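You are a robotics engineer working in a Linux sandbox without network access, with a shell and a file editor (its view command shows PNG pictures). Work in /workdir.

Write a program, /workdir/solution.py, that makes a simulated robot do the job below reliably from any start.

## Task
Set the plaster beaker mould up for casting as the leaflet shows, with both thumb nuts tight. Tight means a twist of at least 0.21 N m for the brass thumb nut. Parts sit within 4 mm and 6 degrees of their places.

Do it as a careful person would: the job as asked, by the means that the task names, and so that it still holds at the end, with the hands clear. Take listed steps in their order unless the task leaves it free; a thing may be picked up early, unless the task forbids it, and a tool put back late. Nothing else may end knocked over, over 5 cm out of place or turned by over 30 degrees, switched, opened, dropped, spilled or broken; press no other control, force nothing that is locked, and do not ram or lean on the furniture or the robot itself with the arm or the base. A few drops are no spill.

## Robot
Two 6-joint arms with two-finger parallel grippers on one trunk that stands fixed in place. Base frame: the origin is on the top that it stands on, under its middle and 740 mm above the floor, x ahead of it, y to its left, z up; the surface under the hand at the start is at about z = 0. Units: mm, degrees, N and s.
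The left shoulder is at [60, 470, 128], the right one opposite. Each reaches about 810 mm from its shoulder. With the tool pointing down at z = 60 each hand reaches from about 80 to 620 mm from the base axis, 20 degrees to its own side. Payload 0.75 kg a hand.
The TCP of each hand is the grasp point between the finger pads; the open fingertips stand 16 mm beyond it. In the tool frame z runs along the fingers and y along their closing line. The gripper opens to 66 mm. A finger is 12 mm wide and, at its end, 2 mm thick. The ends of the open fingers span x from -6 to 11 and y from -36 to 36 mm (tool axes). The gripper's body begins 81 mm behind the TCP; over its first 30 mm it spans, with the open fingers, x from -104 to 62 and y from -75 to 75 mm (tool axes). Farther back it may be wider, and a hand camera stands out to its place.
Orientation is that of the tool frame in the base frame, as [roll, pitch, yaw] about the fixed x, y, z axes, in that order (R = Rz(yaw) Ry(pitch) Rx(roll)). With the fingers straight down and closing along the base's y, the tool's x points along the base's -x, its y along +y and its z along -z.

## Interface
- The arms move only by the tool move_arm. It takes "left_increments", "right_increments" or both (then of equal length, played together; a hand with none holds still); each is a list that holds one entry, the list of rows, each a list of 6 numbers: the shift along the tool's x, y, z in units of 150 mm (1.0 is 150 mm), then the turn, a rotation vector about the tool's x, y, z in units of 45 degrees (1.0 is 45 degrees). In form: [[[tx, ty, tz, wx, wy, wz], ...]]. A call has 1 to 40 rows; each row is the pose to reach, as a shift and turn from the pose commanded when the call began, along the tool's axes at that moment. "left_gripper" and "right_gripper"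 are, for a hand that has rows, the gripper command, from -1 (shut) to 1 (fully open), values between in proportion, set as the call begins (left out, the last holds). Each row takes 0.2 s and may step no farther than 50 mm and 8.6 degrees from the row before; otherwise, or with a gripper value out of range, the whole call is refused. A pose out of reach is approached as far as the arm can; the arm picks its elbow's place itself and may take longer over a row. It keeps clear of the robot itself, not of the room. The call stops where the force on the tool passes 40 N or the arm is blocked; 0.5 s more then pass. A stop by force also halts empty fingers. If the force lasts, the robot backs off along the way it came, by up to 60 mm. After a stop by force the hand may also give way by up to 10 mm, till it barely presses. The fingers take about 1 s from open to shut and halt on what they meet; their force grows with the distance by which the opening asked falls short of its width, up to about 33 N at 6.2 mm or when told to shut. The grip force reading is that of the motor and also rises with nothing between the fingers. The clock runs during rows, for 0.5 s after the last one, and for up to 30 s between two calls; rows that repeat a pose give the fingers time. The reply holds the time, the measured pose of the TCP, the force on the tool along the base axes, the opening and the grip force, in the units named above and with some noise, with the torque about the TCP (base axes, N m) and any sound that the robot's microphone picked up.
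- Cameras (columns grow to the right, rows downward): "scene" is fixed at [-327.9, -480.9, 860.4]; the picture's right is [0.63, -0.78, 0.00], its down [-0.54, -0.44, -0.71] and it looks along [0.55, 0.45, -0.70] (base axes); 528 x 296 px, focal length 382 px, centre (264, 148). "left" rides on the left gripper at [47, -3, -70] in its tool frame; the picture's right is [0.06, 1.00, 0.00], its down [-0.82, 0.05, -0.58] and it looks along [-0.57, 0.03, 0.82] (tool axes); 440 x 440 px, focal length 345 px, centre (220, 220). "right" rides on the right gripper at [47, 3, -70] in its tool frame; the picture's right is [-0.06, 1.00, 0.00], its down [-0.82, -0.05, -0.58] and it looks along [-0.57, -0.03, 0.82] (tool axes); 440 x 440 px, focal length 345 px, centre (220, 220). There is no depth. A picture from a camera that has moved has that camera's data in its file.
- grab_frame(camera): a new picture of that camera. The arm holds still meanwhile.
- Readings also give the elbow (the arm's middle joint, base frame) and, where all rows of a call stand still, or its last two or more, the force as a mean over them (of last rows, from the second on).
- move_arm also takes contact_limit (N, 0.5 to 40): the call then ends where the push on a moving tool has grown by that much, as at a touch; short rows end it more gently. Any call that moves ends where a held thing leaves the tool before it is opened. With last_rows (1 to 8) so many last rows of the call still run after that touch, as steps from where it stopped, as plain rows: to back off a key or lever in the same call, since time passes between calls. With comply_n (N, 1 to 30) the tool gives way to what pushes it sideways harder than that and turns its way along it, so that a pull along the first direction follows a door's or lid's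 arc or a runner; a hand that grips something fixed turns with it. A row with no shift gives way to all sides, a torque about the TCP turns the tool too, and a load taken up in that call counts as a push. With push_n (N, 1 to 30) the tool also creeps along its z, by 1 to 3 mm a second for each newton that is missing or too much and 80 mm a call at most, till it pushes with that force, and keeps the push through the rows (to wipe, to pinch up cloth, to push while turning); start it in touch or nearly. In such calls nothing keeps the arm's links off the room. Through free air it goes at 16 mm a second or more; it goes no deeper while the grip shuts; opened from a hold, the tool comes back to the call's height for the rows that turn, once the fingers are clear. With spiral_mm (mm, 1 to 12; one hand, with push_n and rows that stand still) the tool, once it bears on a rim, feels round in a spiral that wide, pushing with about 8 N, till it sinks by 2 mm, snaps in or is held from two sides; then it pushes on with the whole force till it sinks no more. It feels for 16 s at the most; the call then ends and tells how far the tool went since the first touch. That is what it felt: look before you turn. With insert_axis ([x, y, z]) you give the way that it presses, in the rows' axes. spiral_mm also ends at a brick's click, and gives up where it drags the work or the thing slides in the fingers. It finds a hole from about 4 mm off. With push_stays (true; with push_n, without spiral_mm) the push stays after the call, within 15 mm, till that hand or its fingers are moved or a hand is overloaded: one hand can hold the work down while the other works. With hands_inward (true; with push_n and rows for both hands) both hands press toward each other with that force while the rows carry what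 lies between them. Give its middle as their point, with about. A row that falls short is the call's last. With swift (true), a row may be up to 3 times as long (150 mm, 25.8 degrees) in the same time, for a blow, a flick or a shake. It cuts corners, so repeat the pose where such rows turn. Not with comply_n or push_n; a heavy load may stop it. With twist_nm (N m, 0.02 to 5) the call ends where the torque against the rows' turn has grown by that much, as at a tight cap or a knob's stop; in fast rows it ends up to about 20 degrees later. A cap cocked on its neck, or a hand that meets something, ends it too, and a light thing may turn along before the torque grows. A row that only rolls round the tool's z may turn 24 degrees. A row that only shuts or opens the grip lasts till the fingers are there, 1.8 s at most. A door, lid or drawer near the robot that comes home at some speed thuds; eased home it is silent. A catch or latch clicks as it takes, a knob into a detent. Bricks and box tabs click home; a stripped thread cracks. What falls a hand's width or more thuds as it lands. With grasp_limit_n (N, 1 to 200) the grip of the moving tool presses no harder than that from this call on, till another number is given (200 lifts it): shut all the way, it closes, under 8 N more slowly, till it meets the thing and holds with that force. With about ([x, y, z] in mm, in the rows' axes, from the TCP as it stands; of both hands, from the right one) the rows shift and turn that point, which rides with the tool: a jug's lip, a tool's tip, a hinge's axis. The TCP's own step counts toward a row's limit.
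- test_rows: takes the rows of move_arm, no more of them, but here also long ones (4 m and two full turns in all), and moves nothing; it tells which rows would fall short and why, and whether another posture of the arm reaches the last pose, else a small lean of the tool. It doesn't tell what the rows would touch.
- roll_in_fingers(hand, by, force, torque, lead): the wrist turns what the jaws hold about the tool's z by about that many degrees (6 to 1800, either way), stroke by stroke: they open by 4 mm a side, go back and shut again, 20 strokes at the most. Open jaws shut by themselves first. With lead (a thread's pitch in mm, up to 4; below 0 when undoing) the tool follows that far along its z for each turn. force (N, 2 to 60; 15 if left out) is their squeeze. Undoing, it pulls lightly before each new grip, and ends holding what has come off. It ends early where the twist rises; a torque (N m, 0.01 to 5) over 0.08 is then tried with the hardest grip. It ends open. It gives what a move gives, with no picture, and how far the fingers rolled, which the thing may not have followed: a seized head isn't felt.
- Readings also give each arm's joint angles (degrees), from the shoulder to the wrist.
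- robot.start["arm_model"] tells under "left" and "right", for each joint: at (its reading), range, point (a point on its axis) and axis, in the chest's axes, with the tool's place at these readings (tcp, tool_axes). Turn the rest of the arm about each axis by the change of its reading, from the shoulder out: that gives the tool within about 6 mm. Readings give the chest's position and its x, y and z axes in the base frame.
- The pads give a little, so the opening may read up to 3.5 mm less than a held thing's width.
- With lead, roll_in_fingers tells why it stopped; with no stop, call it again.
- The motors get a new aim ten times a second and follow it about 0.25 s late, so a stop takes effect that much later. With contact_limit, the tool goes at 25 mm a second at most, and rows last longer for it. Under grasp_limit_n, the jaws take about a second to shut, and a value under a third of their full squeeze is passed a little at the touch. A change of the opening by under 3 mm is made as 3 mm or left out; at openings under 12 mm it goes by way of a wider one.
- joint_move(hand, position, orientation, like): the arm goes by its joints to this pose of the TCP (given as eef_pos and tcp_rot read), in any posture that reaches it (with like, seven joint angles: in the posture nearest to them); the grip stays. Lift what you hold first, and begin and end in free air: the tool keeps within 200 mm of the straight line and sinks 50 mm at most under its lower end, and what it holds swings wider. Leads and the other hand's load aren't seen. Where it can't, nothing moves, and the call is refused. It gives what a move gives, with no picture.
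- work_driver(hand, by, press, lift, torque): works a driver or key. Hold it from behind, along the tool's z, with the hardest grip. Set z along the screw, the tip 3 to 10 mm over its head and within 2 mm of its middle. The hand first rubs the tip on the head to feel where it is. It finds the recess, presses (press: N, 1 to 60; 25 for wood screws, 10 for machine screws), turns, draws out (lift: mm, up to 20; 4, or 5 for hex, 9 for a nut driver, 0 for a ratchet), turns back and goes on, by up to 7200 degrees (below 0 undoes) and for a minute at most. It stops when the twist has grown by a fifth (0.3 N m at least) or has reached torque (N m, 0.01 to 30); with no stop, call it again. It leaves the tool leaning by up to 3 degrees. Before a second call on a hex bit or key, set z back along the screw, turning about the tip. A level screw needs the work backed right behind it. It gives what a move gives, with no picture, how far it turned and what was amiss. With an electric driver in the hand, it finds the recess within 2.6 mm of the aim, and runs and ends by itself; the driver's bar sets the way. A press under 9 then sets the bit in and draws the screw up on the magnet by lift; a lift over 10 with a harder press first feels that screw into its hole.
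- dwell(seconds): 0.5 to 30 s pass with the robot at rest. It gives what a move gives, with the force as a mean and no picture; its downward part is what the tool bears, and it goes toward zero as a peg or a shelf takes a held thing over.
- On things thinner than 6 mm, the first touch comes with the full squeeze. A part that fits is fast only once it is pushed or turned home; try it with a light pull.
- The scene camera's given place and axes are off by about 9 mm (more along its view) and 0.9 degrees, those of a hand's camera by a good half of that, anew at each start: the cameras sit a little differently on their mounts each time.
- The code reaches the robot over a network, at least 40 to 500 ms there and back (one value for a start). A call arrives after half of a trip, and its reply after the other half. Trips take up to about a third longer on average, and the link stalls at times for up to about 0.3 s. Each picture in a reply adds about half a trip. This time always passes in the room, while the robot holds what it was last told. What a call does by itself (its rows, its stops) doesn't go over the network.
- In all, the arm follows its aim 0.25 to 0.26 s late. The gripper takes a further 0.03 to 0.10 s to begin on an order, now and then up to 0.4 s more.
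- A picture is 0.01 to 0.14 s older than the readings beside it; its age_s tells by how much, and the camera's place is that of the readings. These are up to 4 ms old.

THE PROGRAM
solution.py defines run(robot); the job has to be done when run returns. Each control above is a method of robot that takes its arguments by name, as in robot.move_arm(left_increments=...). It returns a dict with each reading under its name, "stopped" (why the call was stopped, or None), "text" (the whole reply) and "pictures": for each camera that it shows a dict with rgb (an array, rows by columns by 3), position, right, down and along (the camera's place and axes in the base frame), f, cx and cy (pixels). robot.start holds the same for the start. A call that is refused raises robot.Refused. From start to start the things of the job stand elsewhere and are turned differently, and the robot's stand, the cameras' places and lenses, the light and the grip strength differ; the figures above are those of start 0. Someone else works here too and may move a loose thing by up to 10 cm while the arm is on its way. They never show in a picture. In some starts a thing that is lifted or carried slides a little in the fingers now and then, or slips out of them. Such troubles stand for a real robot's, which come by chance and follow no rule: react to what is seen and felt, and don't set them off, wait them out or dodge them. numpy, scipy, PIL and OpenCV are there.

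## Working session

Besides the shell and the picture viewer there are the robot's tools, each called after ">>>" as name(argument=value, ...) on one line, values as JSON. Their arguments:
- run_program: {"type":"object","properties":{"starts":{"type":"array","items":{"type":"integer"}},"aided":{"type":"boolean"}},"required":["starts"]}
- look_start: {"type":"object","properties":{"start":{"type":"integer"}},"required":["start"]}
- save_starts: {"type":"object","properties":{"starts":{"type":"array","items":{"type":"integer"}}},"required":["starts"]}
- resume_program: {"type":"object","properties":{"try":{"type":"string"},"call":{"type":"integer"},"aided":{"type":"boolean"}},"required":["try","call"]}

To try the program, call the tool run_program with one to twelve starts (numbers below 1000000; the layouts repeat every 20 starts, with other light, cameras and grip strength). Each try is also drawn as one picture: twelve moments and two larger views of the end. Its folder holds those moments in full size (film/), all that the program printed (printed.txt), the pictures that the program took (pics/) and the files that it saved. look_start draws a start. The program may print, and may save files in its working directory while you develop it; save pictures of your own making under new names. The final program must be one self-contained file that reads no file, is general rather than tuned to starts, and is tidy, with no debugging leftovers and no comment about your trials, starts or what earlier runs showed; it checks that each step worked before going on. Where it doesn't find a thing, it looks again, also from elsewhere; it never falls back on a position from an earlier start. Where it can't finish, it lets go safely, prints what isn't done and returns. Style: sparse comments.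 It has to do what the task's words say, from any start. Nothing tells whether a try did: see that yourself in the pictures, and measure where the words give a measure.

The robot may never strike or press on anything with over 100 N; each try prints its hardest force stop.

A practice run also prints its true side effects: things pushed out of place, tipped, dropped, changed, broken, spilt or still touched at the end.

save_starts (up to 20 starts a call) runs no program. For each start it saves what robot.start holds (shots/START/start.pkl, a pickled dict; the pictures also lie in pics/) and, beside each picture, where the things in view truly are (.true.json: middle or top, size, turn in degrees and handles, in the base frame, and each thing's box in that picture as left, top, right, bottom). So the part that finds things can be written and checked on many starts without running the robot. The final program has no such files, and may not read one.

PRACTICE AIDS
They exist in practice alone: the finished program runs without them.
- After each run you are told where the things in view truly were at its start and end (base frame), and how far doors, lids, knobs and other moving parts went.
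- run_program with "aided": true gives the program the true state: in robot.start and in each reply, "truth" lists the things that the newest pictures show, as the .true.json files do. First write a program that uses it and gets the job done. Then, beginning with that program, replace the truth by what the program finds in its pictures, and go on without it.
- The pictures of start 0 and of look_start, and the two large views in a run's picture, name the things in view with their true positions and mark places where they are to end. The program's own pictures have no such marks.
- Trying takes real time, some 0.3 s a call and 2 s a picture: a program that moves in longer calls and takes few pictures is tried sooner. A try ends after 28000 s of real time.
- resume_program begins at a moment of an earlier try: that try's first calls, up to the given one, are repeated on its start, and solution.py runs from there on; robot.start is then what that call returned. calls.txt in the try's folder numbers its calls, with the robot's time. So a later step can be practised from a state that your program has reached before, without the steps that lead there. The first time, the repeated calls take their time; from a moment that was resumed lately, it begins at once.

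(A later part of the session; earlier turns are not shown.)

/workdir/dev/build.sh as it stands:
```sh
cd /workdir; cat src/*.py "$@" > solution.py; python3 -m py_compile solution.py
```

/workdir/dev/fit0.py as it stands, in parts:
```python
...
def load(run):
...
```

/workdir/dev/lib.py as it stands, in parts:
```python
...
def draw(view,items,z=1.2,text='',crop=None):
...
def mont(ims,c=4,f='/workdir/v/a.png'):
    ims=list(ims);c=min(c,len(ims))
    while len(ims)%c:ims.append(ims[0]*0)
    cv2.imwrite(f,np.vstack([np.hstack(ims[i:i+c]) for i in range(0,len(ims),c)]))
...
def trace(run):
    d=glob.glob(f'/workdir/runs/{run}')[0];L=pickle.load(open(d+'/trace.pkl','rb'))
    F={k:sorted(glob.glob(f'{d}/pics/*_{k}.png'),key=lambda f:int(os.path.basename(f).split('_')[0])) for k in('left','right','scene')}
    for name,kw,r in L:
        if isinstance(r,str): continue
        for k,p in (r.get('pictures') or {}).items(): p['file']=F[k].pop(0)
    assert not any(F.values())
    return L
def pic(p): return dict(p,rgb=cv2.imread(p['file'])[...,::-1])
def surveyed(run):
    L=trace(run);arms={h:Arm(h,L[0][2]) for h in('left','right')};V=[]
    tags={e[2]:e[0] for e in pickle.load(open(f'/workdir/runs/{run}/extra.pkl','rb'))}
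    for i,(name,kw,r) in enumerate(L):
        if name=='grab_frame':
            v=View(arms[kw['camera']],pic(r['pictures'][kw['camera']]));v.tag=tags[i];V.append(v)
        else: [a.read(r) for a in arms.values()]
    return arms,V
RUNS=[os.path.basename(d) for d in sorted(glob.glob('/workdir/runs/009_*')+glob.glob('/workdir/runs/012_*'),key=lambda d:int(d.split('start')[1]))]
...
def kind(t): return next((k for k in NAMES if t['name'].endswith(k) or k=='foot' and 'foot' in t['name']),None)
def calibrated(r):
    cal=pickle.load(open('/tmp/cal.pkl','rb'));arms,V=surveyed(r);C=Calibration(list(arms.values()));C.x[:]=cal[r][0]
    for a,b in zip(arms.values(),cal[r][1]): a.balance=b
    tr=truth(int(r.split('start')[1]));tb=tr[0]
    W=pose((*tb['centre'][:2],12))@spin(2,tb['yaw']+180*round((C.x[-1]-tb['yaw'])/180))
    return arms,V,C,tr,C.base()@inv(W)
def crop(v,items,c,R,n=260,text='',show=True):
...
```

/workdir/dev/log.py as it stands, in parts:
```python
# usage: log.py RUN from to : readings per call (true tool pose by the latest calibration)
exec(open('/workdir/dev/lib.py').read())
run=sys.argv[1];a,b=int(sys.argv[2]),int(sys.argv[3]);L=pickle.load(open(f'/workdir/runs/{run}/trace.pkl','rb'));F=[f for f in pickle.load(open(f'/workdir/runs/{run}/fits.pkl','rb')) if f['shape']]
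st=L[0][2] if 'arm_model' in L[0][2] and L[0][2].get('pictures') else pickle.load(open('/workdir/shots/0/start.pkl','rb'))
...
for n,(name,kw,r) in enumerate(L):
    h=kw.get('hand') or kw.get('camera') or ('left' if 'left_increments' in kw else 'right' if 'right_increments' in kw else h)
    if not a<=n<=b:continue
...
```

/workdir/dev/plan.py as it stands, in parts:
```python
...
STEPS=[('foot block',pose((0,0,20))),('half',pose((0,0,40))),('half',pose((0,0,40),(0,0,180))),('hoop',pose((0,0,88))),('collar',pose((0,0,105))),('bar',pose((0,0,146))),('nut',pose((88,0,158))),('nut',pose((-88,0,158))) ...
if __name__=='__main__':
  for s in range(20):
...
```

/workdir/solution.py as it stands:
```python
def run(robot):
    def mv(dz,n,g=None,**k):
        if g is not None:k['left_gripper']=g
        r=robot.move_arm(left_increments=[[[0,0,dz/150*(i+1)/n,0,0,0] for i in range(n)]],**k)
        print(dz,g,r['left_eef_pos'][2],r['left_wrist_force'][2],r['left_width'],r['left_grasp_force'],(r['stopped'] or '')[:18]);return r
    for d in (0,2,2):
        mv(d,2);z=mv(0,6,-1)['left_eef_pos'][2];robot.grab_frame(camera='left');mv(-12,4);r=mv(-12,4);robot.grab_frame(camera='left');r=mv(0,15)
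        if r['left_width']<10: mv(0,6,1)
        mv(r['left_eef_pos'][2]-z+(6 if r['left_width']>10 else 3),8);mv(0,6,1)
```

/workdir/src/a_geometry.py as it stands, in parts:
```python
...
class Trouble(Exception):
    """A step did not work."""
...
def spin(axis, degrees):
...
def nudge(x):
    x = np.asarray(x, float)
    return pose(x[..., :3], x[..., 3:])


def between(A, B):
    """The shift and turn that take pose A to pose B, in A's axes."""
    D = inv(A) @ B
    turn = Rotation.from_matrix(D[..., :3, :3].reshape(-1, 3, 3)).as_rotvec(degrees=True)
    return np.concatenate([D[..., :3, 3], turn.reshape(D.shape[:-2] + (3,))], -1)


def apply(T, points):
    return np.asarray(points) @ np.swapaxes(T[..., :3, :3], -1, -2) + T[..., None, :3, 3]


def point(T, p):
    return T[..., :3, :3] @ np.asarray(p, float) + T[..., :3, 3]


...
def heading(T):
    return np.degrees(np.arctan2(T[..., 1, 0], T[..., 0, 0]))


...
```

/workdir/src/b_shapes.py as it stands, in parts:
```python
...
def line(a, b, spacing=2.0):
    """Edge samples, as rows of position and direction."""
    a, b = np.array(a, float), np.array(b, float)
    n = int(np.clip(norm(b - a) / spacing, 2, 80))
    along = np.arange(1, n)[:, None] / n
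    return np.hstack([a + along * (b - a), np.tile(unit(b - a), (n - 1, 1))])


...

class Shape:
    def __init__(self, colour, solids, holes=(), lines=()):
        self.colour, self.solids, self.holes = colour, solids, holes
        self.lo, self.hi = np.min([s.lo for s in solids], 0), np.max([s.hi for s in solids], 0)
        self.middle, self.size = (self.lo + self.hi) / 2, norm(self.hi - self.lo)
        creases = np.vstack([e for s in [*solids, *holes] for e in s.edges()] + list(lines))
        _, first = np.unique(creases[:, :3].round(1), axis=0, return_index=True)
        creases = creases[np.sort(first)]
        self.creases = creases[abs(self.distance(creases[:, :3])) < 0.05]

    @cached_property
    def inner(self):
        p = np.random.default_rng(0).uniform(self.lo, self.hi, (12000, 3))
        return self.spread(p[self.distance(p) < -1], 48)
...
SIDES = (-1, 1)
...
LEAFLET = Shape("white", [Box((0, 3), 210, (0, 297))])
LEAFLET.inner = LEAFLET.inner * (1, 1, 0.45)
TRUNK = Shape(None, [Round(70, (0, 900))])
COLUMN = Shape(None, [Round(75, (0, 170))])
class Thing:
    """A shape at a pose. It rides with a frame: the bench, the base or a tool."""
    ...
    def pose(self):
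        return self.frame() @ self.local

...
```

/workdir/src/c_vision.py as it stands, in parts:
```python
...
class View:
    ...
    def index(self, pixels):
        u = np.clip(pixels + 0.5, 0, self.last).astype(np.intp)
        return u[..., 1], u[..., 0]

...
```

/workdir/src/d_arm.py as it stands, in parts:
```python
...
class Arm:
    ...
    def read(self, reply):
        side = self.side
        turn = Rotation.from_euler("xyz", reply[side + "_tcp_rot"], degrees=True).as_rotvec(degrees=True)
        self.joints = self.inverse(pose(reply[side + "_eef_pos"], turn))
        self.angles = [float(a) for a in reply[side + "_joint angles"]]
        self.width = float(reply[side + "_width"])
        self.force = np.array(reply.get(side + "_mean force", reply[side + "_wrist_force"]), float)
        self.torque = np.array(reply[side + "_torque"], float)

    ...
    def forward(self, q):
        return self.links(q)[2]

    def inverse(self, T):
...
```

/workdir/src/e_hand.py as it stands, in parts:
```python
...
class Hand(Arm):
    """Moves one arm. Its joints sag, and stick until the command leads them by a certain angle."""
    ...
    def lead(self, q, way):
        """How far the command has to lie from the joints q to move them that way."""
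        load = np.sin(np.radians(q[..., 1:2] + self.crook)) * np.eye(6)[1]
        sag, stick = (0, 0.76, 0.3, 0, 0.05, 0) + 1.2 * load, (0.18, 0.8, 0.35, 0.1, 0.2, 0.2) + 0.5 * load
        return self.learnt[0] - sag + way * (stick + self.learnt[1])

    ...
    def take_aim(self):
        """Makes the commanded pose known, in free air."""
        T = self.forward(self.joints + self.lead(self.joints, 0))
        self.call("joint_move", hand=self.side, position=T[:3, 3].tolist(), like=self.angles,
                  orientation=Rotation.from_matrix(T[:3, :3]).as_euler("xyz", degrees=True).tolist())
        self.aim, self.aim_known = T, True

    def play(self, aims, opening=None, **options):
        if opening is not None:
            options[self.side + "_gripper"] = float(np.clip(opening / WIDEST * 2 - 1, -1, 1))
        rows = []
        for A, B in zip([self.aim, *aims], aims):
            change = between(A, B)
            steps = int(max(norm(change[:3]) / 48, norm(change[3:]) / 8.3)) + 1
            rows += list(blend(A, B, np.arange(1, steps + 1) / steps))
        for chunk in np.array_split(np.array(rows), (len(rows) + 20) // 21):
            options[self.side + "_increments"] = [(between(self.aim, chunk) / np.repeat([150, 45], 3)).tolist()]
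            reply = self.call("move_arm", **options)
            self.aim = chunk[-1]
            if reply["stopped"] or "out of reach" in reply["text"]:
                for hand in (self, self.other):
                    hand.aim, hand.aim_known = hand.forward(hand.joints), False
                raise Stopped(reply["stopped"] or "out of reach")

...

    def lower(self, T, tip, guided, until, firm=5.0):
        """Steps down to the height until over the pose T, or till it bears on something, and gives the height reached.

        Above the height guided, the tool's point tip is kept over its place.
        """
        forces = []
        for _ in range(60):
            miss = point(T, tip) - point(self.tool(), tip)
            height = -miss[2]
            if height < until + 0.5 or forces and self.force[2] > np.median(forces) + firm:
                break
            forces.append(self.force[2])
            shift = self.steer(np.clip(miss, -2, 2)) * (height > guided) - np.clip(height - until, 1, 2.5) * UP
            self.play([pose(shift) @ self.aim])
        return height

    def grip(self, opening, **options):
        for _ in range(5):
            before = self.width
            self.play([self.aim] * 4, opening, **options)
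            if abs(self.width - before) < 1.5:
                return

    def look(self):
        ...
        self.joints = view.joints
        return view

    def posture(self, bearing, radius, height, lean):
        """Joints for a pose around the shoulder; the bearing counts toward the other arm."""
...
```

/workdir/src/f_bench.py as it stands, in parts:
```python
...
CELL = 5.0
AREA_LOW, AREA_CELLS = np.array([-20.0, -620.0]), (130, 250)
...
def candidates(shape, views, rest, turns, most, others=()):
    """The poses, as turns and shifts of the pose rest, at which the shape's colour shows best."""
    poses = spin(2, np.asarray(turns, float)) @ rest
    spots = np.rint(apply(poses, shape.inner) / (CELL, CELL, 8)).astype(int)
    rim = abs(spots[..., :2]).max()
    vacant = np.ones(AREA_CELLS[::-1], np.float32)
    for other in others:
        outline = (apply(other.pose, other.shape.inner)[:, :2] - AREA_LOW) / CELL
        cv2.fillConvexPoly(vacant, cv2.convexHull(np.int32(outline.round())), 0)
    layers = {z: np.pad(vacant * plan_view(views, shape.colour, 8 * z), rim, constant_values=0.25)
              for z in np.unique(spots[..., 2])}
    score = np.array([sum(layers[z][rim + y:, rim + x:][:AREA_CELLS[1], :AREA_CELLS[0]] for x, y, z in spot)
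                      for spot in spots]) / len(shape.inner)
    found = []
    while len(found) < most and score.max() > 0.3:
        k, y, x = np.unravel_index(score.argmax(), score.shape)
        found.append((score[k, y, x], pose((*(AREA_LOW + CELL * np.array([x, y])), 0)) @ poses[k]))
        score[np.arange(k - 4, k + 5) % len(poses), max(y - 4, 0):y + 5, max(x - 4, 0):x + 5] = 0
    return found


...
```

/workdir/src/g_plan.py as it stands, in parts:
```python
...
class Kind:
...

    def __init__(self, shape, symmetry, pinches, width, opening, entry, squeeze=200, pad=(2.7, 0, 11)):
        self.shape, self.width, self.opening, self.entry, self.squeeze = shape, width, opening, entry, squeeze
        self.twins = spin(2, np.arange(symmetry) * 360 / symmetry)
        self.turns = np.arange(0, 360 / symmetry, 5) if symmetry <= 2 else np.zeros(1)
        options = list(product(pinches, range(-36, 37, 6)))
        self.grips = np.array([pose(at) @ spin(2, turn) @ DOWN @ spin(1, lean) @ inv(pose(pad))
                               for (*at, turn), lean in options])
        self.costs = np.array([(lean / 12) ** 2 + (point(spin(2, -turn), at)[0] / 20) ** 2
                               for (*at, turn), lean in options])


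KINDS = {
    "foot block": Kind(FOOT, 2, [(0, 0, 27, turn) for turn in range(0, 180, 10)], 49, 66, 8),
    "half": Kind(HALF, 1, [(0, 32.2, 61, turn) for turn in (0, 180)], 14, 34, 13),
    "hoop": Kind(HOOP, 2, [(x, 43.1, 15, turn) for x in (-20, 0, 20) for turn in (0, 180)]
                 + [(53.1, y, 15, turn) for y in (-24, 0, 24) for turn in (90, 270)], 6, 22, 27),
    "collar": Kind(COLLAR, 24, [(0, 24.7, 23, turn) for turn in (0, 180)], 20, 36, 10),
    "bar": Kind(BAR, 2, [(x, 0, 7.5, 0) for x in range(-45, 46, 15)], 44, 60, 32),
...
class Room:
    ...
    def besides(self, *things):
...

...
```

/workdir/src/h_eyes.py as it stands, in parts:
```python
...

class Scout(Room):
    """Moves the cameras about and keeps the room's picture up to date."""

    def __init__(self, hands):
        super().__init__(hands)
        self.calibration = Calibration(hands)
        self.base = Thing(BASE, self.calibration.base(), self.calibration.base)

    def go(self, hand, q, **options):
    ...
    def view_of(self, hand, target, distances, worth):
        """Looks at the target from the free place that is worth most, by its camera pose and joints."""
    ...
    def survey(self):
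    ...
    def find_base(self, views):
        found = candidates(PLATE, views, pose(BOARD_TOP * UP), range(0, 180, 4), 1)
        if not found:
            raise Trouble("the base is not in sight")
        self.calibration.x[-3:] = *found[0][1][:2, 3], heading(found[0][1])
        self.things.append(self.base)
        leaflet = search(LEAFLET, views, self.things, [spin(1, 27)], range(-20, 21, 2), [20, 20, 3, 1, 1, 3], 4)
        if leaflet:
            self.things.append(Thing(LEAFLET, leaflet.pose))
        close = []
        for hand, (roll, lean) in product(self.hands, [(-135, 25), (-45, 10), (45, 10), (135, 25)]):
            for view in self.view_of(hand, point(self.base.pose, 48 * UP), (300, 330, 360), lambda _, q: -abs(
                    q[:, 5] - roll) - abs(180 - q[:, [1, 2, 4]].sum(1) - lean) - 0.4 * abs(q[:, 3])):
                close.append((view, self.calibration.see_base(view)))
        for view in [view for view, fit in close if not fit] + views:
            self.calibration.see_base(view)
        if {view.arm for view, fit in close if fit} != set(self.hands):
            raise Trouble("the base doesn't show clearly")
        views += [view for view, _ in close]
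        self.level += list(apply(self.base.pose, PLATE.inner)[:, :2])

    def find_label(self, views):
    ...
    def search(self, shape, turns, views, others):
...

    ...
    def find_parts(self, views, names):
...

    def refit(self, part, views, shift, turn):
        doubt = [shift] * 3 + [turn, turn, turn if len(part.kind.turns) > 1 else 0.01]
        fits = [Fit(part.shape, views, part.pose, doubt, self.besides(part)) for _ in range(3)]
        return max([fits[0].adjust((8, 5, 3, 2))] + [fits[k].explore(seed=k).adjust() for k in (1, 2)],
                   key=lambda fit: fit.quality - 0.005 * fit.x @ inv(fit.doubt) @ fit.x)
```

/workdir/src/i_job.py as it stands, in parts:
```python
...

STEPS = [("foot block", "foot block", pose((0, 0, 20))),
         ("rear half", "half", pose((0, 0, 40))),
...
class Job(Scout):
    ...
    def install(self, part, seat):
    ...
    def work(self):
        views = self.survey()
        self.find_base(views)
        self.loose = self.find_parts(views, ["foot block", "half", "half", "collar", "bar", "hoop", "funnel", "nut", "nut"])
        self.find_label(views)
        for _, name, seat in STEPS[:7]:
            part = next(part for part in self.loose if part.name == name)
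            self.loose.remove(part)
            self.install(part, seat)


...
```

```bash
cd /workdir && cat > dev/stiff.py <<'E'
exec(open('/workdir/dev/lib.py').read())
def aims(L):
    arms={h:Arm(h,L[0][2]) for h in('left','right')};aim={h:None for h in arms}
    for n,(name,kw,r) in enumerate(L):
        if isinstance(r,str) or name in('grab_frame','start'):continue
        old={h:a.joints for h,a in arms.items()};[a.read(r) for a in arms.values()]
        if name=='joint_move': aim[kw['hand']]=pose(kw['position'],Rotation.from_euler('xyz',kw['orientation'],degrees=True).as_rotvec(degrees=True))
        elif name!='move_arm' or r['stopped']: aim={h:None for h in arms}
        else:
            for h in arms:
                if h+'_increments' in kw and aim[h] is not None:
                    aim[h]=aim[h]@nudge(np.array(kw[h+'_increments'][0][-1])*np.repeat([150,45],3));yield n,arms[h],aim[h],old[h],r
def torques(a,F=None,M=None):
    T=a.forward(a.joints);D=between(T,a.forward(a.joints+.01*np.eye(6)))/np.radians(.01);R=T[:3,:3]
    return (D[:,:3]@R.T)@(a.force if F is None else F)/1000+(np.radians(D[:,3:])@R.T)@(a.torque if M is None else M)
if __name__=='__main__':
  for run in RUNS+['013_start13']:
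    L=pickle.load(open(f'/workdir/runs/{run}/trace.pkl','rb'));X=[];Y=[];Q=[]
    for n,a,aim,old,r in aims(L): X.append(torques(a));Y.append(a.inverse(aim)-a.joints);Q.append(a.joints)
    X,Y,Q=map(np.array,(X,Y,Q));o=[]
    for j in range(6):
        A=np.c_[X[:,j],np.ones(len(X)),np.sin(np.radians(Q[:,1]+11.2)),np.sin(np.radians(Q[:,1]+Q[:,2]))];c=np.linalg.lstsq(A,Y[:,j],rcond=None)[0];o.append('%.2f(%.2f|%.2f)'%(c[0],(A@c-Y[:,j]).std(),X[:,j].std()))
    print(run,len(X),*o)
E
python3 dev/stiff.py
```

```text
009_start0 51 -0.26(0.20|0.24) 0.47(0.80|0.63) -0.20(0.22|1.75) -0.19(0.13|0.12) -0.02(0.21|1.30) -2.01(0.21|0.03)
009_start1 54 -0.01(0.17|0.23) 0.38(0.78|0.58) -0.20(0.21|1.53) -0.34(0.14|0.12) 0.01(0.28|1.10) -0.51(0.20|0.03)
009_start2 54 -0.38(0.17|0.22) 0.49(0.77|0.84) -0.23(0.42|1.96) -0.03(0.13|0.11) 0.01(0.42|1.41) -2.97(0.23|0.02)
012_start3 50 -0.25(0.15|0.20) 0.27(0.86|0.85) -0.22(0.44|1.86) -0.25(0.10|0.10) 0.01(0.37|1.40) -2.07(0.21|0.03)
012_start5 57 -0.32(0.18|0.26) 0.17(0.93|0.96) -0.19(0.26|2.13) 0.15(0.14|0.12) -0.01(0.28|1.64) -4.50(0.22|0.03)
012_start6 64 -0.30(0.17|0.23) 0.49(0.68|0.75) -0.09(0.54|1.84) 0.07(0.15|0.10) -0.11(0.41|1.44) -3.99(0.24|0.02)
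012_start7 62 -0.25(0.23|0.25) 0.25(0.80|0.98) -0.11(0.40|2.13) 0.18(0.14|0.11) -0.03(0.26|1.60) -3.90(0.30|0.02)
012_start8 52 -0.46(0.24|0.25) 0.11(0.76|0.96) -0.21(0.49|1.99) 0.05(0.11|0.11) -0.01(0.38|1.41) -5.51(0.29|0.03)
012_start9 54 -0.18(0.16|0.27) 0.15(0.91|0.81) -0.21(0.29|1.83) -0.24(0.13|0.10) -0.01(0.23|1.45) -3.70(0.19|0.02)
012_start10 53 -0.26(0.16|0.26) 0.35(0.82|0.84) -0.20(0.26|2.02) 0.02(0.10|0.12) 0.01(0.29|1.55) -1.90(0.18|0.03)
012_start11 52 -0.54(0.19|0.20) 0.53(0.93|0.82) -0.25(0.26|1.98) 0.27(0.13|0.10) 0.04(0.32|1.50) -3.35(0.23|0.03)
013_start13 31 -0.35(0.19|0.23) 0.49(0.68|0.70) -0.17(0.20|1.67) 0.25(0.10|0.11) -0.13(0.21|1.17) -3.42(0.24|0.03)
```

```bash
cd /workdir && sed -i 's/np.array(reply.get(side + "_mean force", reply\[side + "_wrist_force"\]), float)/np.array(reply[side + "_wrist_force"], float)/' src/d_arm.py && python3 dev/stiff.py | tail -7
```

```text
012_start6 64 -0.30(0.17|0.23) 0.49(0.68|0.75) -0.09(0.54|1.84) 0.07(0.15|0.10) -0.11(0.41|1.44) -3.99(0.24|0.02)
012_start7 62 -0.25(0.23|0.25) 0.25(0.80|0.98) -0.11(0.40|2.13) 0.18(0.14|0.11) -0.03(0.26|1.60) -3.90(0.30|0.02)
012_start8 52 -0.46(0.24|0.25) 0.11(0.76|0.96) -0.21(0.49|1.99) 0.05(0.11|0.11) -0.01(0.38|1.41) -5.51(0.29|0.03)
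012_start9 54 -0.18(0.16|0.27) 0.15(0.91|0.81) -0.21(0.29|1.83) -0.24(0.13|0.10) -0.01(0.23|1.45) -3.70(0.19|0.02)
012_start10 53 -0.26(0.16|0.26) 0.35(0.82|0.84) -0.20(0.26|2.02) 0.02(0.10|0.12) 0.01(0.29|1.55) -1.90(0.18|0.03)
012_start11 52 -0.54(0.19|0.20) 0.53(0.93|0.82) -0.25(0.26|1.98) 0.27(0.13|0.10) 0.04(0.32|1.50) -3.35(0.23|0.03)
013_start13 31 -0.37(0.18|0.23) 0.48(0.68|0.73) -0.17(0.20|1.67) 0.25(0.10|0.10) -0.13(0.21|1.17) -3.42(0.24|0.03)
```

```bash
cd /workdir && python3 - <<'E'
__name__='x'
exec(open('/workdir/dev/stiff.py').read())
L=pickle.load(open(f'/workdir/runs/013_start13/trace.pkl','rb'))
for n,a,aim,old,r in aims(L):
    if n>16: print(n,a.force,a.torque,torques(a)[[0,1,2,4]],(a.inverse(aim)-a.joints)[[0,1,2,4]],a.joints[[1,2,4]].round())
E
```

```text
18 [1.1 1.7 3.4] [-0.07  0.02  0.  ] [-0.09 -0.27 -0.98 -0.09] [ 0.19 -0.19  0.16  0.08] [-17.  96. 119.]
20 [-2.6 -8.3 -3.7] [-0.05  0.07  0.01] [-0.14  0.07  2.02  1.65] [ 0.08 -0.4  -0.35 -0.38] [ 13.  61. 116.]
22 [5.4 7.6 5. ] [-0.16  0.14  0.  ] [ 0.39 -0.18 -2.15 -1.44] [-0.33 -1.99 -0.18 -0.  ] [ 13.  62. 115.]
24 [4.5 2.6 1.3] [ 0.06 -0.2  -0.02] [ 0.14  0.18 -1.17 -1.15] [-0.07 -1.91 -0.24  0.39] [  9.  68. 117.]
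26 [ 5.5 -0.1  3. ] [ 0.   -0.19  0.03] [ 0.01  0.15 -1.62 -1.05] [-0.19 -1.37  0.05  0.43] [-17.  96. 119.]
27 [-2.2  5.8 -4.9] [ 0.19 -0.02 -0.02] [-0.    1.28  2.34  1.7 ] [-0.24  0.02 -1.09 -0.06] [14. 54. 87.]
29 [ 3.1 -5.9  3.3] [0.1  0.08 0.03] [ 0.4  -0.47 -2.11 -1.32] [-0.11 -2.16  0.14 -0.3 ] [ 6. 79. 83.]
31 [ 2.2 -5.   1.3] [-0.12  0.01  0.01] [-0.22  0.01 -1.52 -1.22] [ 0.1  -2.05  0.07 -0.  ] [ 2. 85. 81.]
33 [-3.   5.5 -3.7] [0.11 0.1  0.03] [0.19 1.03 2.46 1.6 ] [ 0.13 -0.14 -0.83 -0.36] [ 8. 75. 70.]
35 [ 4.9 -2.4  1.9] [-0.05 -0.13 -0.02] [ 0.05  0.02 -1.56 -1.25] [ 0.16 -1.66 -0.17  0.57] [-5. 86. 94.]
36 [ 4.3 -0.5  2.2] [ 0.   -0.19 -0.02] [-0.12  0.11 -1.27 -0.87] [ 0.2  -1.39  0.16  0.33] [-17.  96. 119.]
37 [-5.5 -2.8 -4.6] [-0.13  0.16 -0.06] [0.01 0.67 2.32 1.49] [ 0.42  0.03 -0.86 -0.36] [ -3.  77. 102.]
38 [-3.7 -8.5 -6.2] [-0.05  0.04 -0.02] [-0.57  1.21  3.04  2.27] [ 0.15 -0.35 -0.39 -0.5 ] [12. 58. 85.]
40 [3.3 7.1 2. ] [ 0.04 -0.07  0.04] [ 0.29  0.04 -2.06 -1.68] [ 0.13 -2.29  0.26 -0.14] [ 7. 79. 83.]
42 [-4.2 -7.5 -6.5] [ 0.15 -0.11 -0.03] [0.51 0.99 2.58 1.68] [-0.03 -0.08 -0.86  0.24] [ 13.  57. 103.]
44 [-2.5 -4.7 -1.8] [-0.1   0.02 -0.05] [0.36 0.28 1.36 1.21] [ 0.01 -0.29 -0.23 -0.51] [20. 56. 81.]
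46 [6.2 5.2 3.7] [ 0.15 -0.11  0.01] [ 0.24 -0.23 -2.39 -1.82] [-0.59 -1.97 -0.01  0.63] [  1.  76. 100.]
47 [6.4 0.2 3. ] [ 0.02 -0.18 -0.02] [ 0.02  0.32 -1.73 -1.21] [-0.13 -1.47  0.09  0.38] [-17.  96. 119.]
48 [ 0.8 -0.7  2. ] [ 0.09  0.18 -0.02] [-0.13 -0.54 -0.68 -0.01] [-0.16  0.08 -0.11 -0.1 ] [  4. 102.  72.]
50 [0.6 0.  2.8] [0.09 0.16 0.01] [ 0.11 -0.9  -0.76  0.07] [ 0.07  0.02 -0.07 -0.14] [  9. 107.  64.]
52 [ 0.7 -0.7  2.8] [ 0.02  0.13 -0.01] [-0.14 -0.99 -0.93 -0.06] [-0.13  0.02 -0.07 -0.02] [ 10. 107.  62.]
53 [ 0.8 -0.8  2.6] [ 0.08  0.18 -0.01] [-0.16 -0.87 -0.84 -0.01] [-0.03 -0.17  0.12 -0.32] [ 13. 109.  58.]
54 [ 0.7 -0.5  4.4] [ 0.15  0.15 -0.03] [-0.09 -1.54 -1.23  0.03] [-0.04 -0.16  0.01 -0.04] [ 13. 109.  58.]
55 [ 1.  -0.5  5.9] [ 0.16  0.15 -0.06] [-0.07 -2.12 -1.71 -0.02] [-0.04 -0.16  0.01 -0.04] [ 13. 109.  58.]
```

```bash
cd /workdir && cat >> dev/lib.py <<'E'
class End(BaseException): pass
class Fake:
    class Refused(Exception): pass
    def __init__(s,run,upto=10**6):
        s.L=trace(run)[:upto+1];s.n=0;s.start=s.full(s.L[0][2])
    def full(s,r): return dict(r,pictures={k:pic(p) for k,p in (r.get('pictures') or {}).items()})
    def __getattr__(s,name):
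        def g(**kw):
            s.n+=1
            if s.n>=len(s.L) or s.L[s.n][0]!=name: raise End(s.n)
            if isinstance(s.L[s.n][2],str): raise s.Refused(s.L[s.n][2])
            return s.full(s.L[s.n][2])
        return g
def surveyjob(run):
    R=Fake(run);H=[Hand(R,s) for s in('left','right')];H[0].other,H[1].other=H[::-1];J=Job(H);V=J.survey();J.find_base(V);return J,V
E
python3 - <<'E'
exec(open('/workdir/dev/lib.py').read())
I=[]
for run in('013_start1','013_start12'):
    J,V=surveyjob(run);J.find_parts(V,['foot block'])
    for i in range(2):
        print([(round(float(s),2),T[:2,3],round(heading(T))) for s,T in candidates(HALF,V,pose(12*UP),np.arange(0,360,5),6,J.things)])
        f=search(HALF,V,J.things,[pose(12*UP)],np.arange(0,360,5),[5,5,4,6,6,5]);print(f.quality,f.support,f.pose[:3,3],heading(f.pose),[V.index(v[0]) for v in f.views]);J.things.append(Thing(HALF,f.pose))
        I+=[crop(v[0],[(HALF,f.pose)],J.things[-1].middle,110,200) for v in f.views]
mont(I,6)
E
```

```text
[(0.89, array([555., 225.]), 5), (0.89, array([550., 280.]), -170), (0.87, array([560., 240.]), 30), (0.86, array([540., 285.]), -145), (0.85, array([545., 215.]), -25), (0.84, array([560., 270.]), 165)]
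0.4066181313516167 0.4066181313516167 [548.6  225.2   10.64] -15.582717880800251 [4, 16, 0]
[(0.78, array([560., 130.]), -100), (0.78, array([560., 155.]), -95), (0.77, array([565., 375.]), 50), (0.77, array([540., 125.]), -135), (0.76, array([605., 120.]), 85), (0.76, array([545., 120.]), 175)]
0.6531524449459236 0.6531524449459236 [561.35 375.87  10.04] 47.587151951984 [16]
[(0.9, array([555., 245.]), 20), (0.88, array([535., 290.]), -165), (0.87, array([540., 230.]), -5), (0.85, array([535., 290.]), -140), (0.85, array([540., 370.]), 40), (0.85, array([505., 410.]), -135)]
0.3620799100801066 0.3620799100801066 [537.14 242.73  18.69] -4.7970845927432615 [4, 16, 0]
[(0.85, array([540., 370.]), 40), (0.85, array([505., 410.]), -135), (0.84, array([560., 395.]), 45), (0.83, array([530., 415.]), -155), (0.83, array([550., 370.]), 15), (0.83, array([530., 435.]), -115)]
0.37325953333341866 0.37325953333341866 [534.96 436.38  10.86] -107.64973090463934 [16, 4]
```

View /workdir/v/a.png

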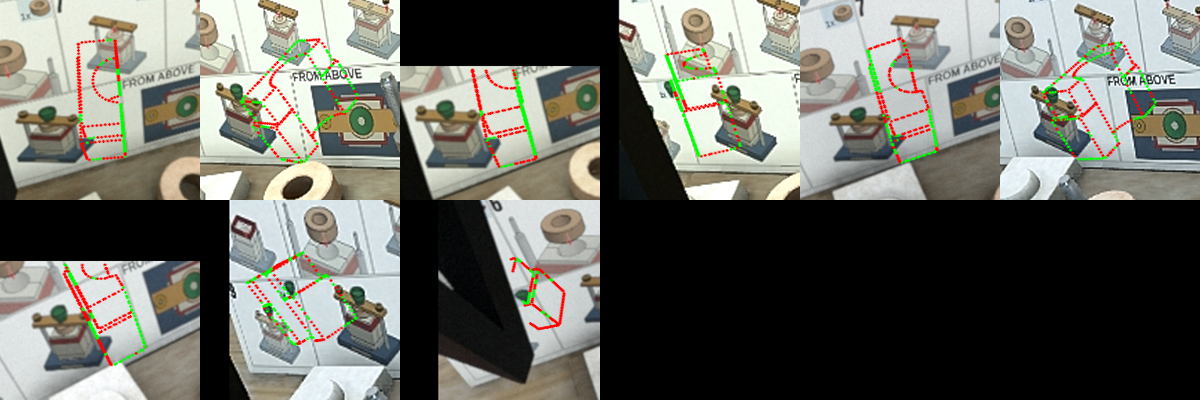

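```bash
cd /workdir && python3 - <<'E'
exec(open('/workdir/dev/lib.py').read())
I=[]
for run in('013_start1','013_start12','013_start13'):
    J,V=surveyjob(run);print(J.things[1].pose[:3,3],heading(J.things[1].pose))
    print([(round(float(s),2),T[:2,3],round(heading(T))) for s,T in candidates(LEAFLET,V,spin(1,27),range(-20,21,2),4,J.things[:1])])
    f=search(LEAFLET,V,J.things[:1],[spin(1,27)],range(-20,21,2),[20,20,1,.5,.5,3],4);print(f.pose[:3,3],heading(f.pose),f.quality)
    I+=[draw(v[0],[(LEAFLET,v[1]@f.pose)],.6) for v in f.views[:2]]
mont(I,6)
E
```

```text
[621.74 248.24 -30.84] -6.1622320715450325
[(0.73, array([555., 245.]), 0), (0.68, array([555., 290.]), -6), (0.66, array([560., 215.]), -2), (0.66, array([550., 285.]), 4)]
[532.13 282.75   9.55] -8.290830341668196 0.5382890867566579
[604.2  244.92 -25.06] -3.764651892389893
[(0.74, array([550., 300.]), 4), (0.74, array([525., 320.]), -8), (0.72, array([500., 265.]), -2), (0.72, array([565., 270.]), 0)]
[519.25 300.09  -9.37] -2.8205342892345717 0.7415092459405942
[560.16 262.16  -2.61] -3.198298517467743
[(0.66, array([565., 190.]), 0), (0.63, array([540., 185.]), 8), (0.63, array([555., 275.]), 2), (0.62, array([540., 240.]), 6)]
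[527.55 320.13  13.47] -2.9616185010912455 0.5671964772564373
```

View /workdir/v/a.png

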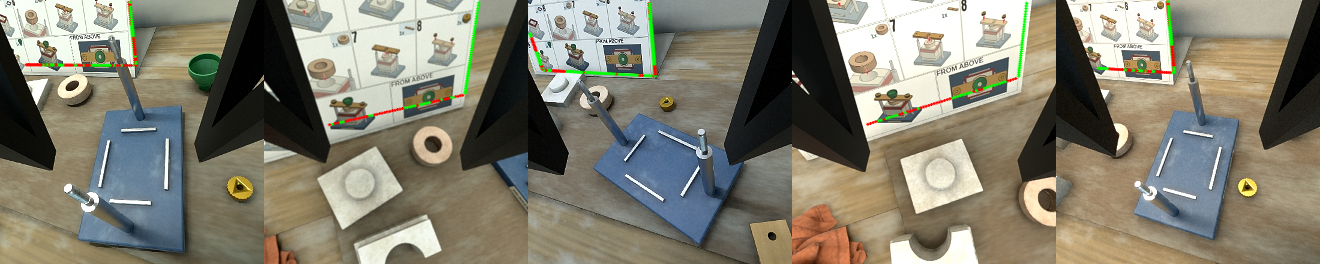

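```bash
cd /workdir && python3 - <<'E'
s=open('src/b_shapes.py').read()
s=s.replace("LEAFLET.inner = LEAFLET.inner * (1, 1, 0.45)\n",'''LEAFLET.inner, LEAFLET.around = (
    np.vstack([line((x, -y, z), (x, y, z), 16)] + [line((0, y * s, 20), (0, y * s, 200), 16) for s in SIDES])[:, :3]
    for x, y, z in ((0, 203, 16), (-14, 220, 3)))
''')
s=s.replace("class Shape:\n",'''class Shape:
    """Solids less holes. Its colour shows at the points inner, and not at the points around."""

    around = np.zeros((0, 3))

''')
open('src/b_shapes.py','w').write(s)
s=open('src/f_bench.py').read()
s=s.replace("spots = np.rint(apply(poses, shape.inner) / (CELL, CELL, 8)).astype(int)","spots = np.rint(apply(poses, np.vstack([shape.inner, shape.around])) / (CELL, CELL, 8)).astype(int)\n    signs = [1] * len(shape.inner) + [-0.7] * len(shape.around)")
s=s.replace('''    score = np.array([sum(layers[z][rim + y:, rim + x:][:AREA_CELLS[1], :AREA_CELLS[0]] for x, y, z in spot)
                      for spot in spots]) / len(shape.inner)''','''    score = np.array([sum(sign * layers[z][rim + y:, rim + x:][:AREA_CELLS[1], :AREA_CELLS[0]]
                          for sign, (x, y, z) in zip(signs, spot)) for spot in spots]) / len(shape.inner)''')
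open('src/f_bench.py','w').write(s)
s=open('src/h_eyes.py').read()
s=s.replace('''        self.things.append(self.base)
        leaflet = search(LEAFLET, views, self.things, [spin(1, 27)], range(-20, 21, 2), [20, 20, 3, 1, 1, 3], 4)
        if leaflet:
            self.things.append(Thing(LEAFLET, leaflet.pose))
''','''        self.things = [self.base] + leaflets(views)
''').replace('''        views += [view for view, _ in close]
''','''        views += [view for view, _ in close]
        self.things = [self.base] + leaflets(views)
''').replace('''class Scout(''','''def leaflets(views):
    return [Thing(LEAFLET, where) for _, where in candidates(LEAFLET, views, spin(1, 27), range(-20, 21, 2), 1)]


class Scout(''')
open('src/h_eyes.py','w').write(s)
E
python3 - <<'E'
exec(open('/workdir/dev/lib.py').read())
sh=lambda V:[(round(float(s),2),T[:2,3],round(heading(T))) for s,T in candidates(LEAFLET,V,spin(1,27),range(-20,21,2),1)]
for run in('013_start1','013_start12','013_start13'):
    R=Fake(run);H=[Hand(R,s) for s in('left','right')];H[0].other,H[1].other=H[::-1];J=Job(H);V=J.survey();a=sh(V);J.find_base(V);print(a,sh(V))
for r in RUNS:
    arms,V,C,tr,G=calibrated(r);print(sh(V),point(G,np.array([t for t in tr if 'leaflet' in t['name']][0]['centre'])-(96,0,133)).round())
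E
```

```text
[(0.33, array([515., 300.]), 2)] [(0.55, array([495., 285.]), 0)]
[(0.33, array([475., 295.]), -2)] [(0.53, array([485., 290.]), 0)]
[(0.4, array([485., 165.]), -4)] [(0.48, array([495., 320.]), 0)]
[(0.71, array([495., 320.]), 0)] [498. 319.   0.]
[(0.69, array([490., 290.]), 0)] [496. 288.   0.]
[(0.62, array([540., 345.]), 0)] [548. 343.   0.]
[(0.63, array([530., 245.]), 0)] [537. 246.   0.]
[(0.59, array([535., 350.]), -2)] [540. 347.   0.]
[(0.66, array([490., 290.]), 2)] [500. 296.   0.]
[(0.61, array([485., 310.]), 0)] [487. 309.   0.]
[(0.61, array([540., 245.]), 0)] [542. 242.   0.]
[(0.63, array([535., 350.]), 0)] [536. 350.   0.]
[(0.6, array([545., 345.]), 0)] [547. 344.   0.]
[(0.63, array([545., 295.]), 0)] [546. 295.   0.]
```

```bash
cd /workdir && python3 - <<'E'
def sub(f,*pairs):
    s=open(f).read()
    for a,b in zip(pairs[::2],pairs[1::2]):
        assert s.count(a)==1,(f,a,s.count(a));s=s.replace(a,b)
    open(f,'w').write(s)
import inspect
open('dev/ed.py','w').write('''def sub(f,*pairs):
    f='/workdir/src/'+[n for n in __import__('os').listdir('/workdir/src') if n.startswith(f+'_')][0] if len(f)==1 else f
    s=open(f).read()
    for a,b in zip(pairs[::2],pairs[1::2]):
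        if isinstance(a,tuple):
            i=s.index(a[0]);j=s.index(a[1],i+1) if a[1] else len(s);s=s[:i]+b+s[j:];continue
        assert s.count(a)==1,(f,a,s.count(a));s=s.replace(a,b)
    open(f,'w').write(s)
''')
exec(open('dev/ed.py').read())
sub('f','[-0.7] * len','[-0.5] * len')
sub('e','''        return self.learnt[0] - sag''','''        if self.held:
            fore = np.sin(np.radians(q[..., 1:2] + q[..., 2:3]))
            sag = sag + self.held.kind.weight * (0.12 * load + fore * (0, 0.12, 0.05, 0, 0, 0))
        return self.learnt[0] - sag''')
sub('g','width, opening, entry, squeeze=200','width, opening, entry, weight=0.5, squeeze=200','''        self.shape, self.width, self.opening, self.entry, self.squeeze = shape, width, opening, entry, squeeze
''','''        self.shape, self.entry, self.weight = shape, entry, weight
        self.width, self.opening, self.squeeze = width, opening, squeeze
''','49, 66, 8)','49, 66, 8, 3.0)','14, 34, 13)','14, 34, 13, 2.8)','20, 36, 10)','20, 36, 10, 1.4)')
sub('e','firm=5.0','firm=3.0')
sub('h','''    def refit(''','''    def relocate(self, part):
        """Finds a part that has moved, looking where it was and then all over the bench."""
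        was, views = part.middle * (1, 1, 0) + 30 * UP, []
        near, far = sorted(self.hands, key=lambda hand: norm(hand.shoulder - was))
        for roll in (-45, 45):
            views += self.view_of(near, was, (300, 340), lambda cameras, q: -abs(q[:, 5] - roll) - 0.3 * abs(q[:, 3])
                                  - 0.1 * norm(cameras[:, :2, 3] - was[:2], axis=1))
        for hand in (near, far, None):
            where = self.search(part.shape, part.kind.turns, views, self.besides(part))
            if where is not None:
                return part.put(where)
            for place in SURVEY if hand else ():
                self.go(hand, hand.posture(*place))
                views.append(hand.look())
        raise Trouble(f"the {part.name} is not in sight")

    def refit(''')
sub('i','''            self.install(part, seat)
''','''            for attempt in range(3):
                try:
                    self.install(part, seat)
                    break
                except Trouble as trouble:
                    print(name, len(_L), trouble)
                    for hand in self.hands:
                        if hand.held and hand.width > 3:
                            return
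                        hand.held = None
                        if hand.width < 10:
                            hand.grip(40)
                    part.put(part.pose)
                    self.relocate(part)
            else:
                return
''')
E
sh dev/build.sh dev/tail.py
```

```text
(no output)
```

>>> run_program(starts=[1,12,13], aided=true)

```text
start 1: the program ran to its end; ended at 192 s after 98 calls; force stops 0; side effects: none; picture: runs/015_start1/film.png
truly, at the start (base frame, mm): mould clamp base middle [281.0, 10.0, 101.0], turned -169.0 degrees; plaster foot block middle [401.0, 339.0, 29.0], turned 103.0 degrees; plaster mould half middle [302.0, 315.0, 50.0], turned -90.0 degrees; plaster mould half middle [119.0, 285.0, 38.0], turned -87.0 degrees; mould hoop middle [336.0, -332.0, 21.0], turned -102.0 degrees; plaster pouring collar middle [425.0, 200.0, 28.0], turned -90.0 degrees; wooden clamp bar middle [214.0, -297.0, 18.0], turned 73.0 degrees; slip funnel middle [467.0, -66.0, 39.0], turned 74.0 degrees; brass thumb nut middle [279.0, -134.0, 21.0], turned 135.0 degrees; brass thumb nut middle [319.0, -236.0, 21.0], turned -103.0 degrees; mould board middle [325.0, 25.0, 6.0], turned -90.0 degrees; wooden funnel ring middle [415.0, -150.0, 24.0], turned -90.0 degrees; mould leaflet middle [590.0, 295.0, 133.0], turned -90.0 degrees
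truly, at the end (base frame, mm): mould clamp base middle [281.0, 10.0, 101.0], turned -169.0 degrees; plaster foot block middle [282.0, 9.0, 51.0], turned 11.0 degrees; plaster mould half middle [302.0, 315.0, 50.0], turned -90.0 degrees; plaster mould half middle [119.0, 285.0, 38.0], turned -87.0 degrees; mould hoop middle [336.0, -332.0, 21.0], turned -102.0 degrees; plaster pouring collar middle [425.0, 200.0, 28.0], turned -90.0 degrees; wooden clamp bar middle [214.0, -297.0, 18.0], turned 73.0 degrees; slip funnel middle [467.0, -66.0, 39.0], turned 74.0 degrees; brass thumb nut middle [279.0, -134.0, 21.0], turned 135.0 degrees; brass thumb nut middle [319.0, -236.0, 21.0], turned -103.0 degrees; mould leaflet middle [590.0, 295.0, 133.0], turned -90.0 degrees; mould board middle [325.0, 25.0, 6.0], turned -90.0 degrees; wooden funnel ring middle [415.0, -150.0, 24.0], turned -90.0 degrees
foot block left 1.8 [-0.8  0.4  2.5] 1.8
half 76 no grip takes the half to its place
half 91 no grip takes the half to its place
half 95 no grip takes the half to its place

start 12: the program ran to its end; ended at 192 s after 102 calls; force stops 0; side effects: none; picture: runs/015_start12/film.png
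truly, at the start (base frame, mm): mould clamp base middle [266.0, -14.0, 101.0], turned 73.0 degrees; plaster foot block middle [425.0, 327.0, 29.0], turned -178.0 degrees; plaster mould half middle [302.0, 315.0, 50.0], turned -90.0 degrees; plaster mould half middle [171.0, 316.0, 50.0], turned -102.0 degrees; mould hoop middle [401.0, -305.0, 21.0], turned -19.0 degrees; plaster pouring collar middle [390.0, 191.0, 28.0], turned -94.0 degrees; wooden clamp bar middle [122.0, -215.0, 15.0], turned 22.0 degrees; slip funnel middle [415.0, -150.0, 43.0], turned -90.0 degrees; brass thumb nut middle [403.0, 21.0, 21.0], turned 3.0 degrees; brass thumb nut middle [264.0, -226.0, 21.0], turned 108.0 degrees; mould board middle [325.0, 25.0, 6.0], turned -90.0 degrees; wooden funnel ring middle [415.0, -150.0, 24.0], turned -90.0 degrees; mould leaflet middle [590.0, 295.0, 133.0], turned -90.0 degrees
truly, at the end (base frame, mm): mould clamp base middle [266.0, -14.0, 101.0], turned 73.0 degrees; plaster foot block middle [266.0, -15.0, 51.0], turned -108.0 degrees; plaster mould half middle [302.0, 315.0, 50.0], turned -90.0 degrees; plaster mould half middle [171.0, 316.0, 50.0], turned -102.0 degrees; mould hoop middle [401.0, -305.0, 21.0], turned -19.0 degrees; plaster pouring collar middle [390.0, 191.0, 28.0], turned -94.0 degrees; wooden clamp bar middle [122.0, -215.0, 15.0], turned 22.0 degrees; slip funnel middle [415.0, -150.0, 43.0], turned -90.0 degrees; brass thumb nut middle [264.0, -226.0, 21.0], turned 108.0 degrees; orange t-shirt middle [309.0, 571.0, 35.0], its own corners (two of the hem, then the upper outer ends) [[229.0, 576.0, 2.0], [306.0, 595.0, 2.0], [326.0, 471.0, 1.0], [249.0, 643.0, 3.0]], the middle of its top edge [402.0, 519.0,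 2.0], 18% lying open; wooden funnel ring middle [415.0, -150.0, 24.0], turned -90.0 degrees; mould leaflet middle [590.0, 295.0, 133.0], turned -90.0 degrees
foot block left 2.3 [-0.6  0.   2.9] 1.5
half 78 no grip takes the half to its place
~~~~~~~^^^^^^^^^^^^^^
  File "solution.py", line 1007, in plan
    raise Trouble(f"no grip takes the {part.name} to its place")
<run_path>.Trouble: no grip takes the half to its place

During handling of the above exception, another exception occurred:

Traceback (most recent call last):
  File "solution.py", line 1326, in run
    try: _run(_Rec(robot))
         ~~~~^^^^^^^^^^^^^
  File "solution.py", line 1286, in run
    Job(hands).work()
    ~~~~~~~~~~~~~~~^^
  File "solution.py", line 1278, in work
    self.relocate(part)
    ~~~~~~~~~~~~~^^^^^^
  File "solution.py", line 1169, in relocate
    raise Trouble(f"the {part.name} is not in sight")
<run_path>.Trouble: the half is not in sight

start 13: the program ran to its end; ended at 176 s after 101 calls; force stops 0; side effects: none; picture: runs/015_start13/film.png
truly, at the start (base frame, mm): mould clamp base middle [296.0, 4.0, 101.0], turned -1.0 degrees; plaster foot block middle [400.0, 312.0, 29.0], turned -90.0 degrees; plaster mould half middle [305.0, 356.0, 50.0], turned 81.0 degrees; plaster mould half middle [164.0, 268.0, 50.0], turned 168.0 degrees; mould hoop middle [455.0, -333.0, 18.0], turned -165.0 degrees; plaster pouring collar middle [315.0, 177.0, 28.0], turned -145.0 degrees; wooden clamp bar middle [137.0, -213.0, 15.0], turned 118.0 degrees; slip funnel middle [407.0, -153.0, 43.0], turned -90.0 degrees; brass thumb nut middle [276.0, -102.0, 21.0], turned -107.0 degrees; brass thumb nut middle [328.0, -292.0, 21.0], turned -91.0 degrees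; wooden funnel ring middle [407.0, -153.0, 24.0], turned -90.0 degrees; mould board middle [316.0, 22.0, 6.0], turned -90.0 degrees; mould leaflet middle [599.0, 320.0, 133.0], turned -90.0 degrees
truly, at the end (base frame, mm): mould clamp base middle [296.0, 3.0, 101.0], turned -1.0 degrees; plaster foot block middle [297.0, 4.0, 51.0], turned 179.0 degrees; plaster mould half middle [305.0, 356.0, 50.0], turned 81.0 degrees; plaster mould half middle [164.0, 268.0, 50.0], turned 168.0 degrees; mould hoop middle [455.0, -333.0, 18.0], turned -165.0 degrees; plaster pouring collar middle [315.0, 177.0, 28.0], turned -145.0 degrees; wooden clamp bar middle [137.0, -213.0, 15.0], turned 118.0 degrees; slip funnel middle [407.0, -153.0, 43.0], turned -90.0 degrees; brass thumb nut middle [276.0, -102.0, 21.0], turned -107.0 degrees; brass thumb nut middle [328.0, -292.0, 21.0], turned -91.0 degrees; orange t-shirt middle [309.0, 571.0, 35.0], its own corners (two of the hem, then the upper outer ends) [[229.0, 576.0, 2.0], [306.0, 595.0, 2.0], [326.0, 471.0, 1.0], [249.0, 643.0, 3.0]], the middle of its top edge [402.0, 519.0, 2.0], 18% lying open; wooden funnel ring middle [407.0, -153.0, 24.0], turned -90.0 degrees; mould leaflet middle [599.0, 320.0, 133.0], turned -90.0 degrees
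foot block left 3.0 [1.1 1.3 3.1] 1.7
half 76 no grip takes the half to its place
~~~~~~~^^^^^^^^^^^^^^
  File "solution.py", line 1007, in plan
    raise Trouble(f"no grip takes the {part.name} to its place")
<run_path>.Trouble: no grip takes the half to its place

During handling of the above exception, another exception occurred:

Traceback (most recent call last):
  File "solution.py", line 1326, in run
    try: _run(_Rec(robot))
         ~~~~^^^^^^^^^^^^^
  File "solution.py", line 1286, in run
    Job(hands).work()
    ~~~~~~~~~~~~~~~^^
  File "solution.py", line 1278, in work
    self.relocate(part)
    ~~~~~~~~~~~~~^^^^^^
  File "solution.py", line 1169, in relocate
    raise Trouble(f"the {part.name} is not in sight")
<run_path>.Trouble: the half is not in sight
```

```bash
cd /workdir && python3 dev/log.py 015_start13 53 76 foot; python3 dev/show.py '015_start13' 55 101 -z .7 -c 5
```

```text
53 l slide/take [397.1 309.8  52.2] t2 F [ 0.2 -1.2  2.6] Tz 0.0 w 66.0 0.0  
54 l grip/take [397. 310.  51.] t2 F [ 1.6 -2.  12. ] Tz 0.02 w 49.4 31.7  
55 l grip/take [397. 310.  51.] t2 F [ 0.9 -1.6 11. ] Tz 0.04 w 49.4 32.0  
56 l slide/take [396.5 309.9  76.4] t2 F [ 0.3 -0.6 -6.5] Tz -0.02 w 49.4 31.9  
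57 pic ([400.0, 312.0, 54.0], -90.0, 0)
58 l swing/travel [380.7 137.6 265.4] t3 F [-6.7  5.8 -7.8] Tz 0.0 w 49.4 31.5  
59 l swing/travel [288.5   2.1 110.5] t2 F [ 1.3 -2.6  1.1] Tz 0.02 w 49.4 32.7  
60 pic ([296.0, 3.0, 88.0], 179.0, 0)
61 l slide/set_down [289.4   1.5  94.5] t2 F [ 0.9 -1.1  1. ] Tz 0.02 w 49.4 31.7  
62 l lower/set_down [290.1   2.1  92. ] t2 F [ 0.1 -1.   0.6] Tz 0.02 w 49.4 32.1  
63 l lower/set_down [290.1   2.1  89.8] t2 F [ 0.7 -1.7  0.4] Tz -0.02 w 49.4 31.4  
64 l lower/set_down [290.2   1.8  87.6] t2 F [ 0.5 -1.1  0.7] Tz -0.05 w 49.4 32.4  
65 l lower/set_down [289.7   2.4  84. ] t2 F [ 1.  -1.7  0.2] Tz -0.03 w 49.4 31.8  
66 l lower/set_down [289.5   2.3  82.5] t2 F [ 1.1 -0.8  0.4] Tz 0.01 w 49.4 31.9  
67 l lower/set_down [289.5   2.6  79.6] t2 F [ 0.7 -0.9  0.4] Tz -0.01 w 49.4 31.7  
68 l lower/set_down [289.1   1.7  77.2] t2 F [ 1.2 -0.4  0.4] Tz -0.02 w 49.4 31.9  
69 l lower/set_down [290.    2.9  74.5] t2 F [ 0.4 -2.  -0.7] Tz 0.02 w 49.4 31.9  
70 l lower/set_down [289.9   3.1  73.4] t2 F [ 0.6 -0.9  4.8] Tz -0.03 w 49.4 31.9  
71 l set_down/install [290.    3.1  73.4] t2 F [-1.5  0.7  3.4] Tz 0.0 w 49.4 32.0  
72 l grip/set_down [289.8   3.8  72.5] t2 F [-4.5  8.7 -0.4] Tz 0.01 w 66.0 0.1  
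73 l grip/set_down [289.8   3.8  72.5] t2 F [-3.8  7.4 -1. ] Tz -0.01 w 66.0 0.0  
74 l swing/set_down [290.3   4.2 131.4] t2 F [-0.2  0.4 -3.6] Tz -0.02 w 66.0 0.0  
75 pic ([297.0, 4.0, 51.0], 179.0, 0)
76 l swing/travel [395.1  71.2 222.4] t6 F [ 8.3 -9.2  4.7] Tz -0.02 w 66.0 0.0  
57 take  FOOT 75/75/175 [-1.   0.3 -1.3  1.3  1.6 -0.7]
60 set_down  FOOT 69/69/176 [-0.  -0.  -0.1 -0.3 -0.1  0. ]
75 install  BASE 72/83/260 FOOT 75/75/260 [ 1.  -0.5  0.9 -0.7 -1.6  0.6]
78 view_of 
80 view_of 
82 relocate 
84 relocate 
86 relocate 
88 relocate 
90 relocate 
93 relocate 
95 relocate 
97 relocate 
99 relocate 
101 relocate 
```

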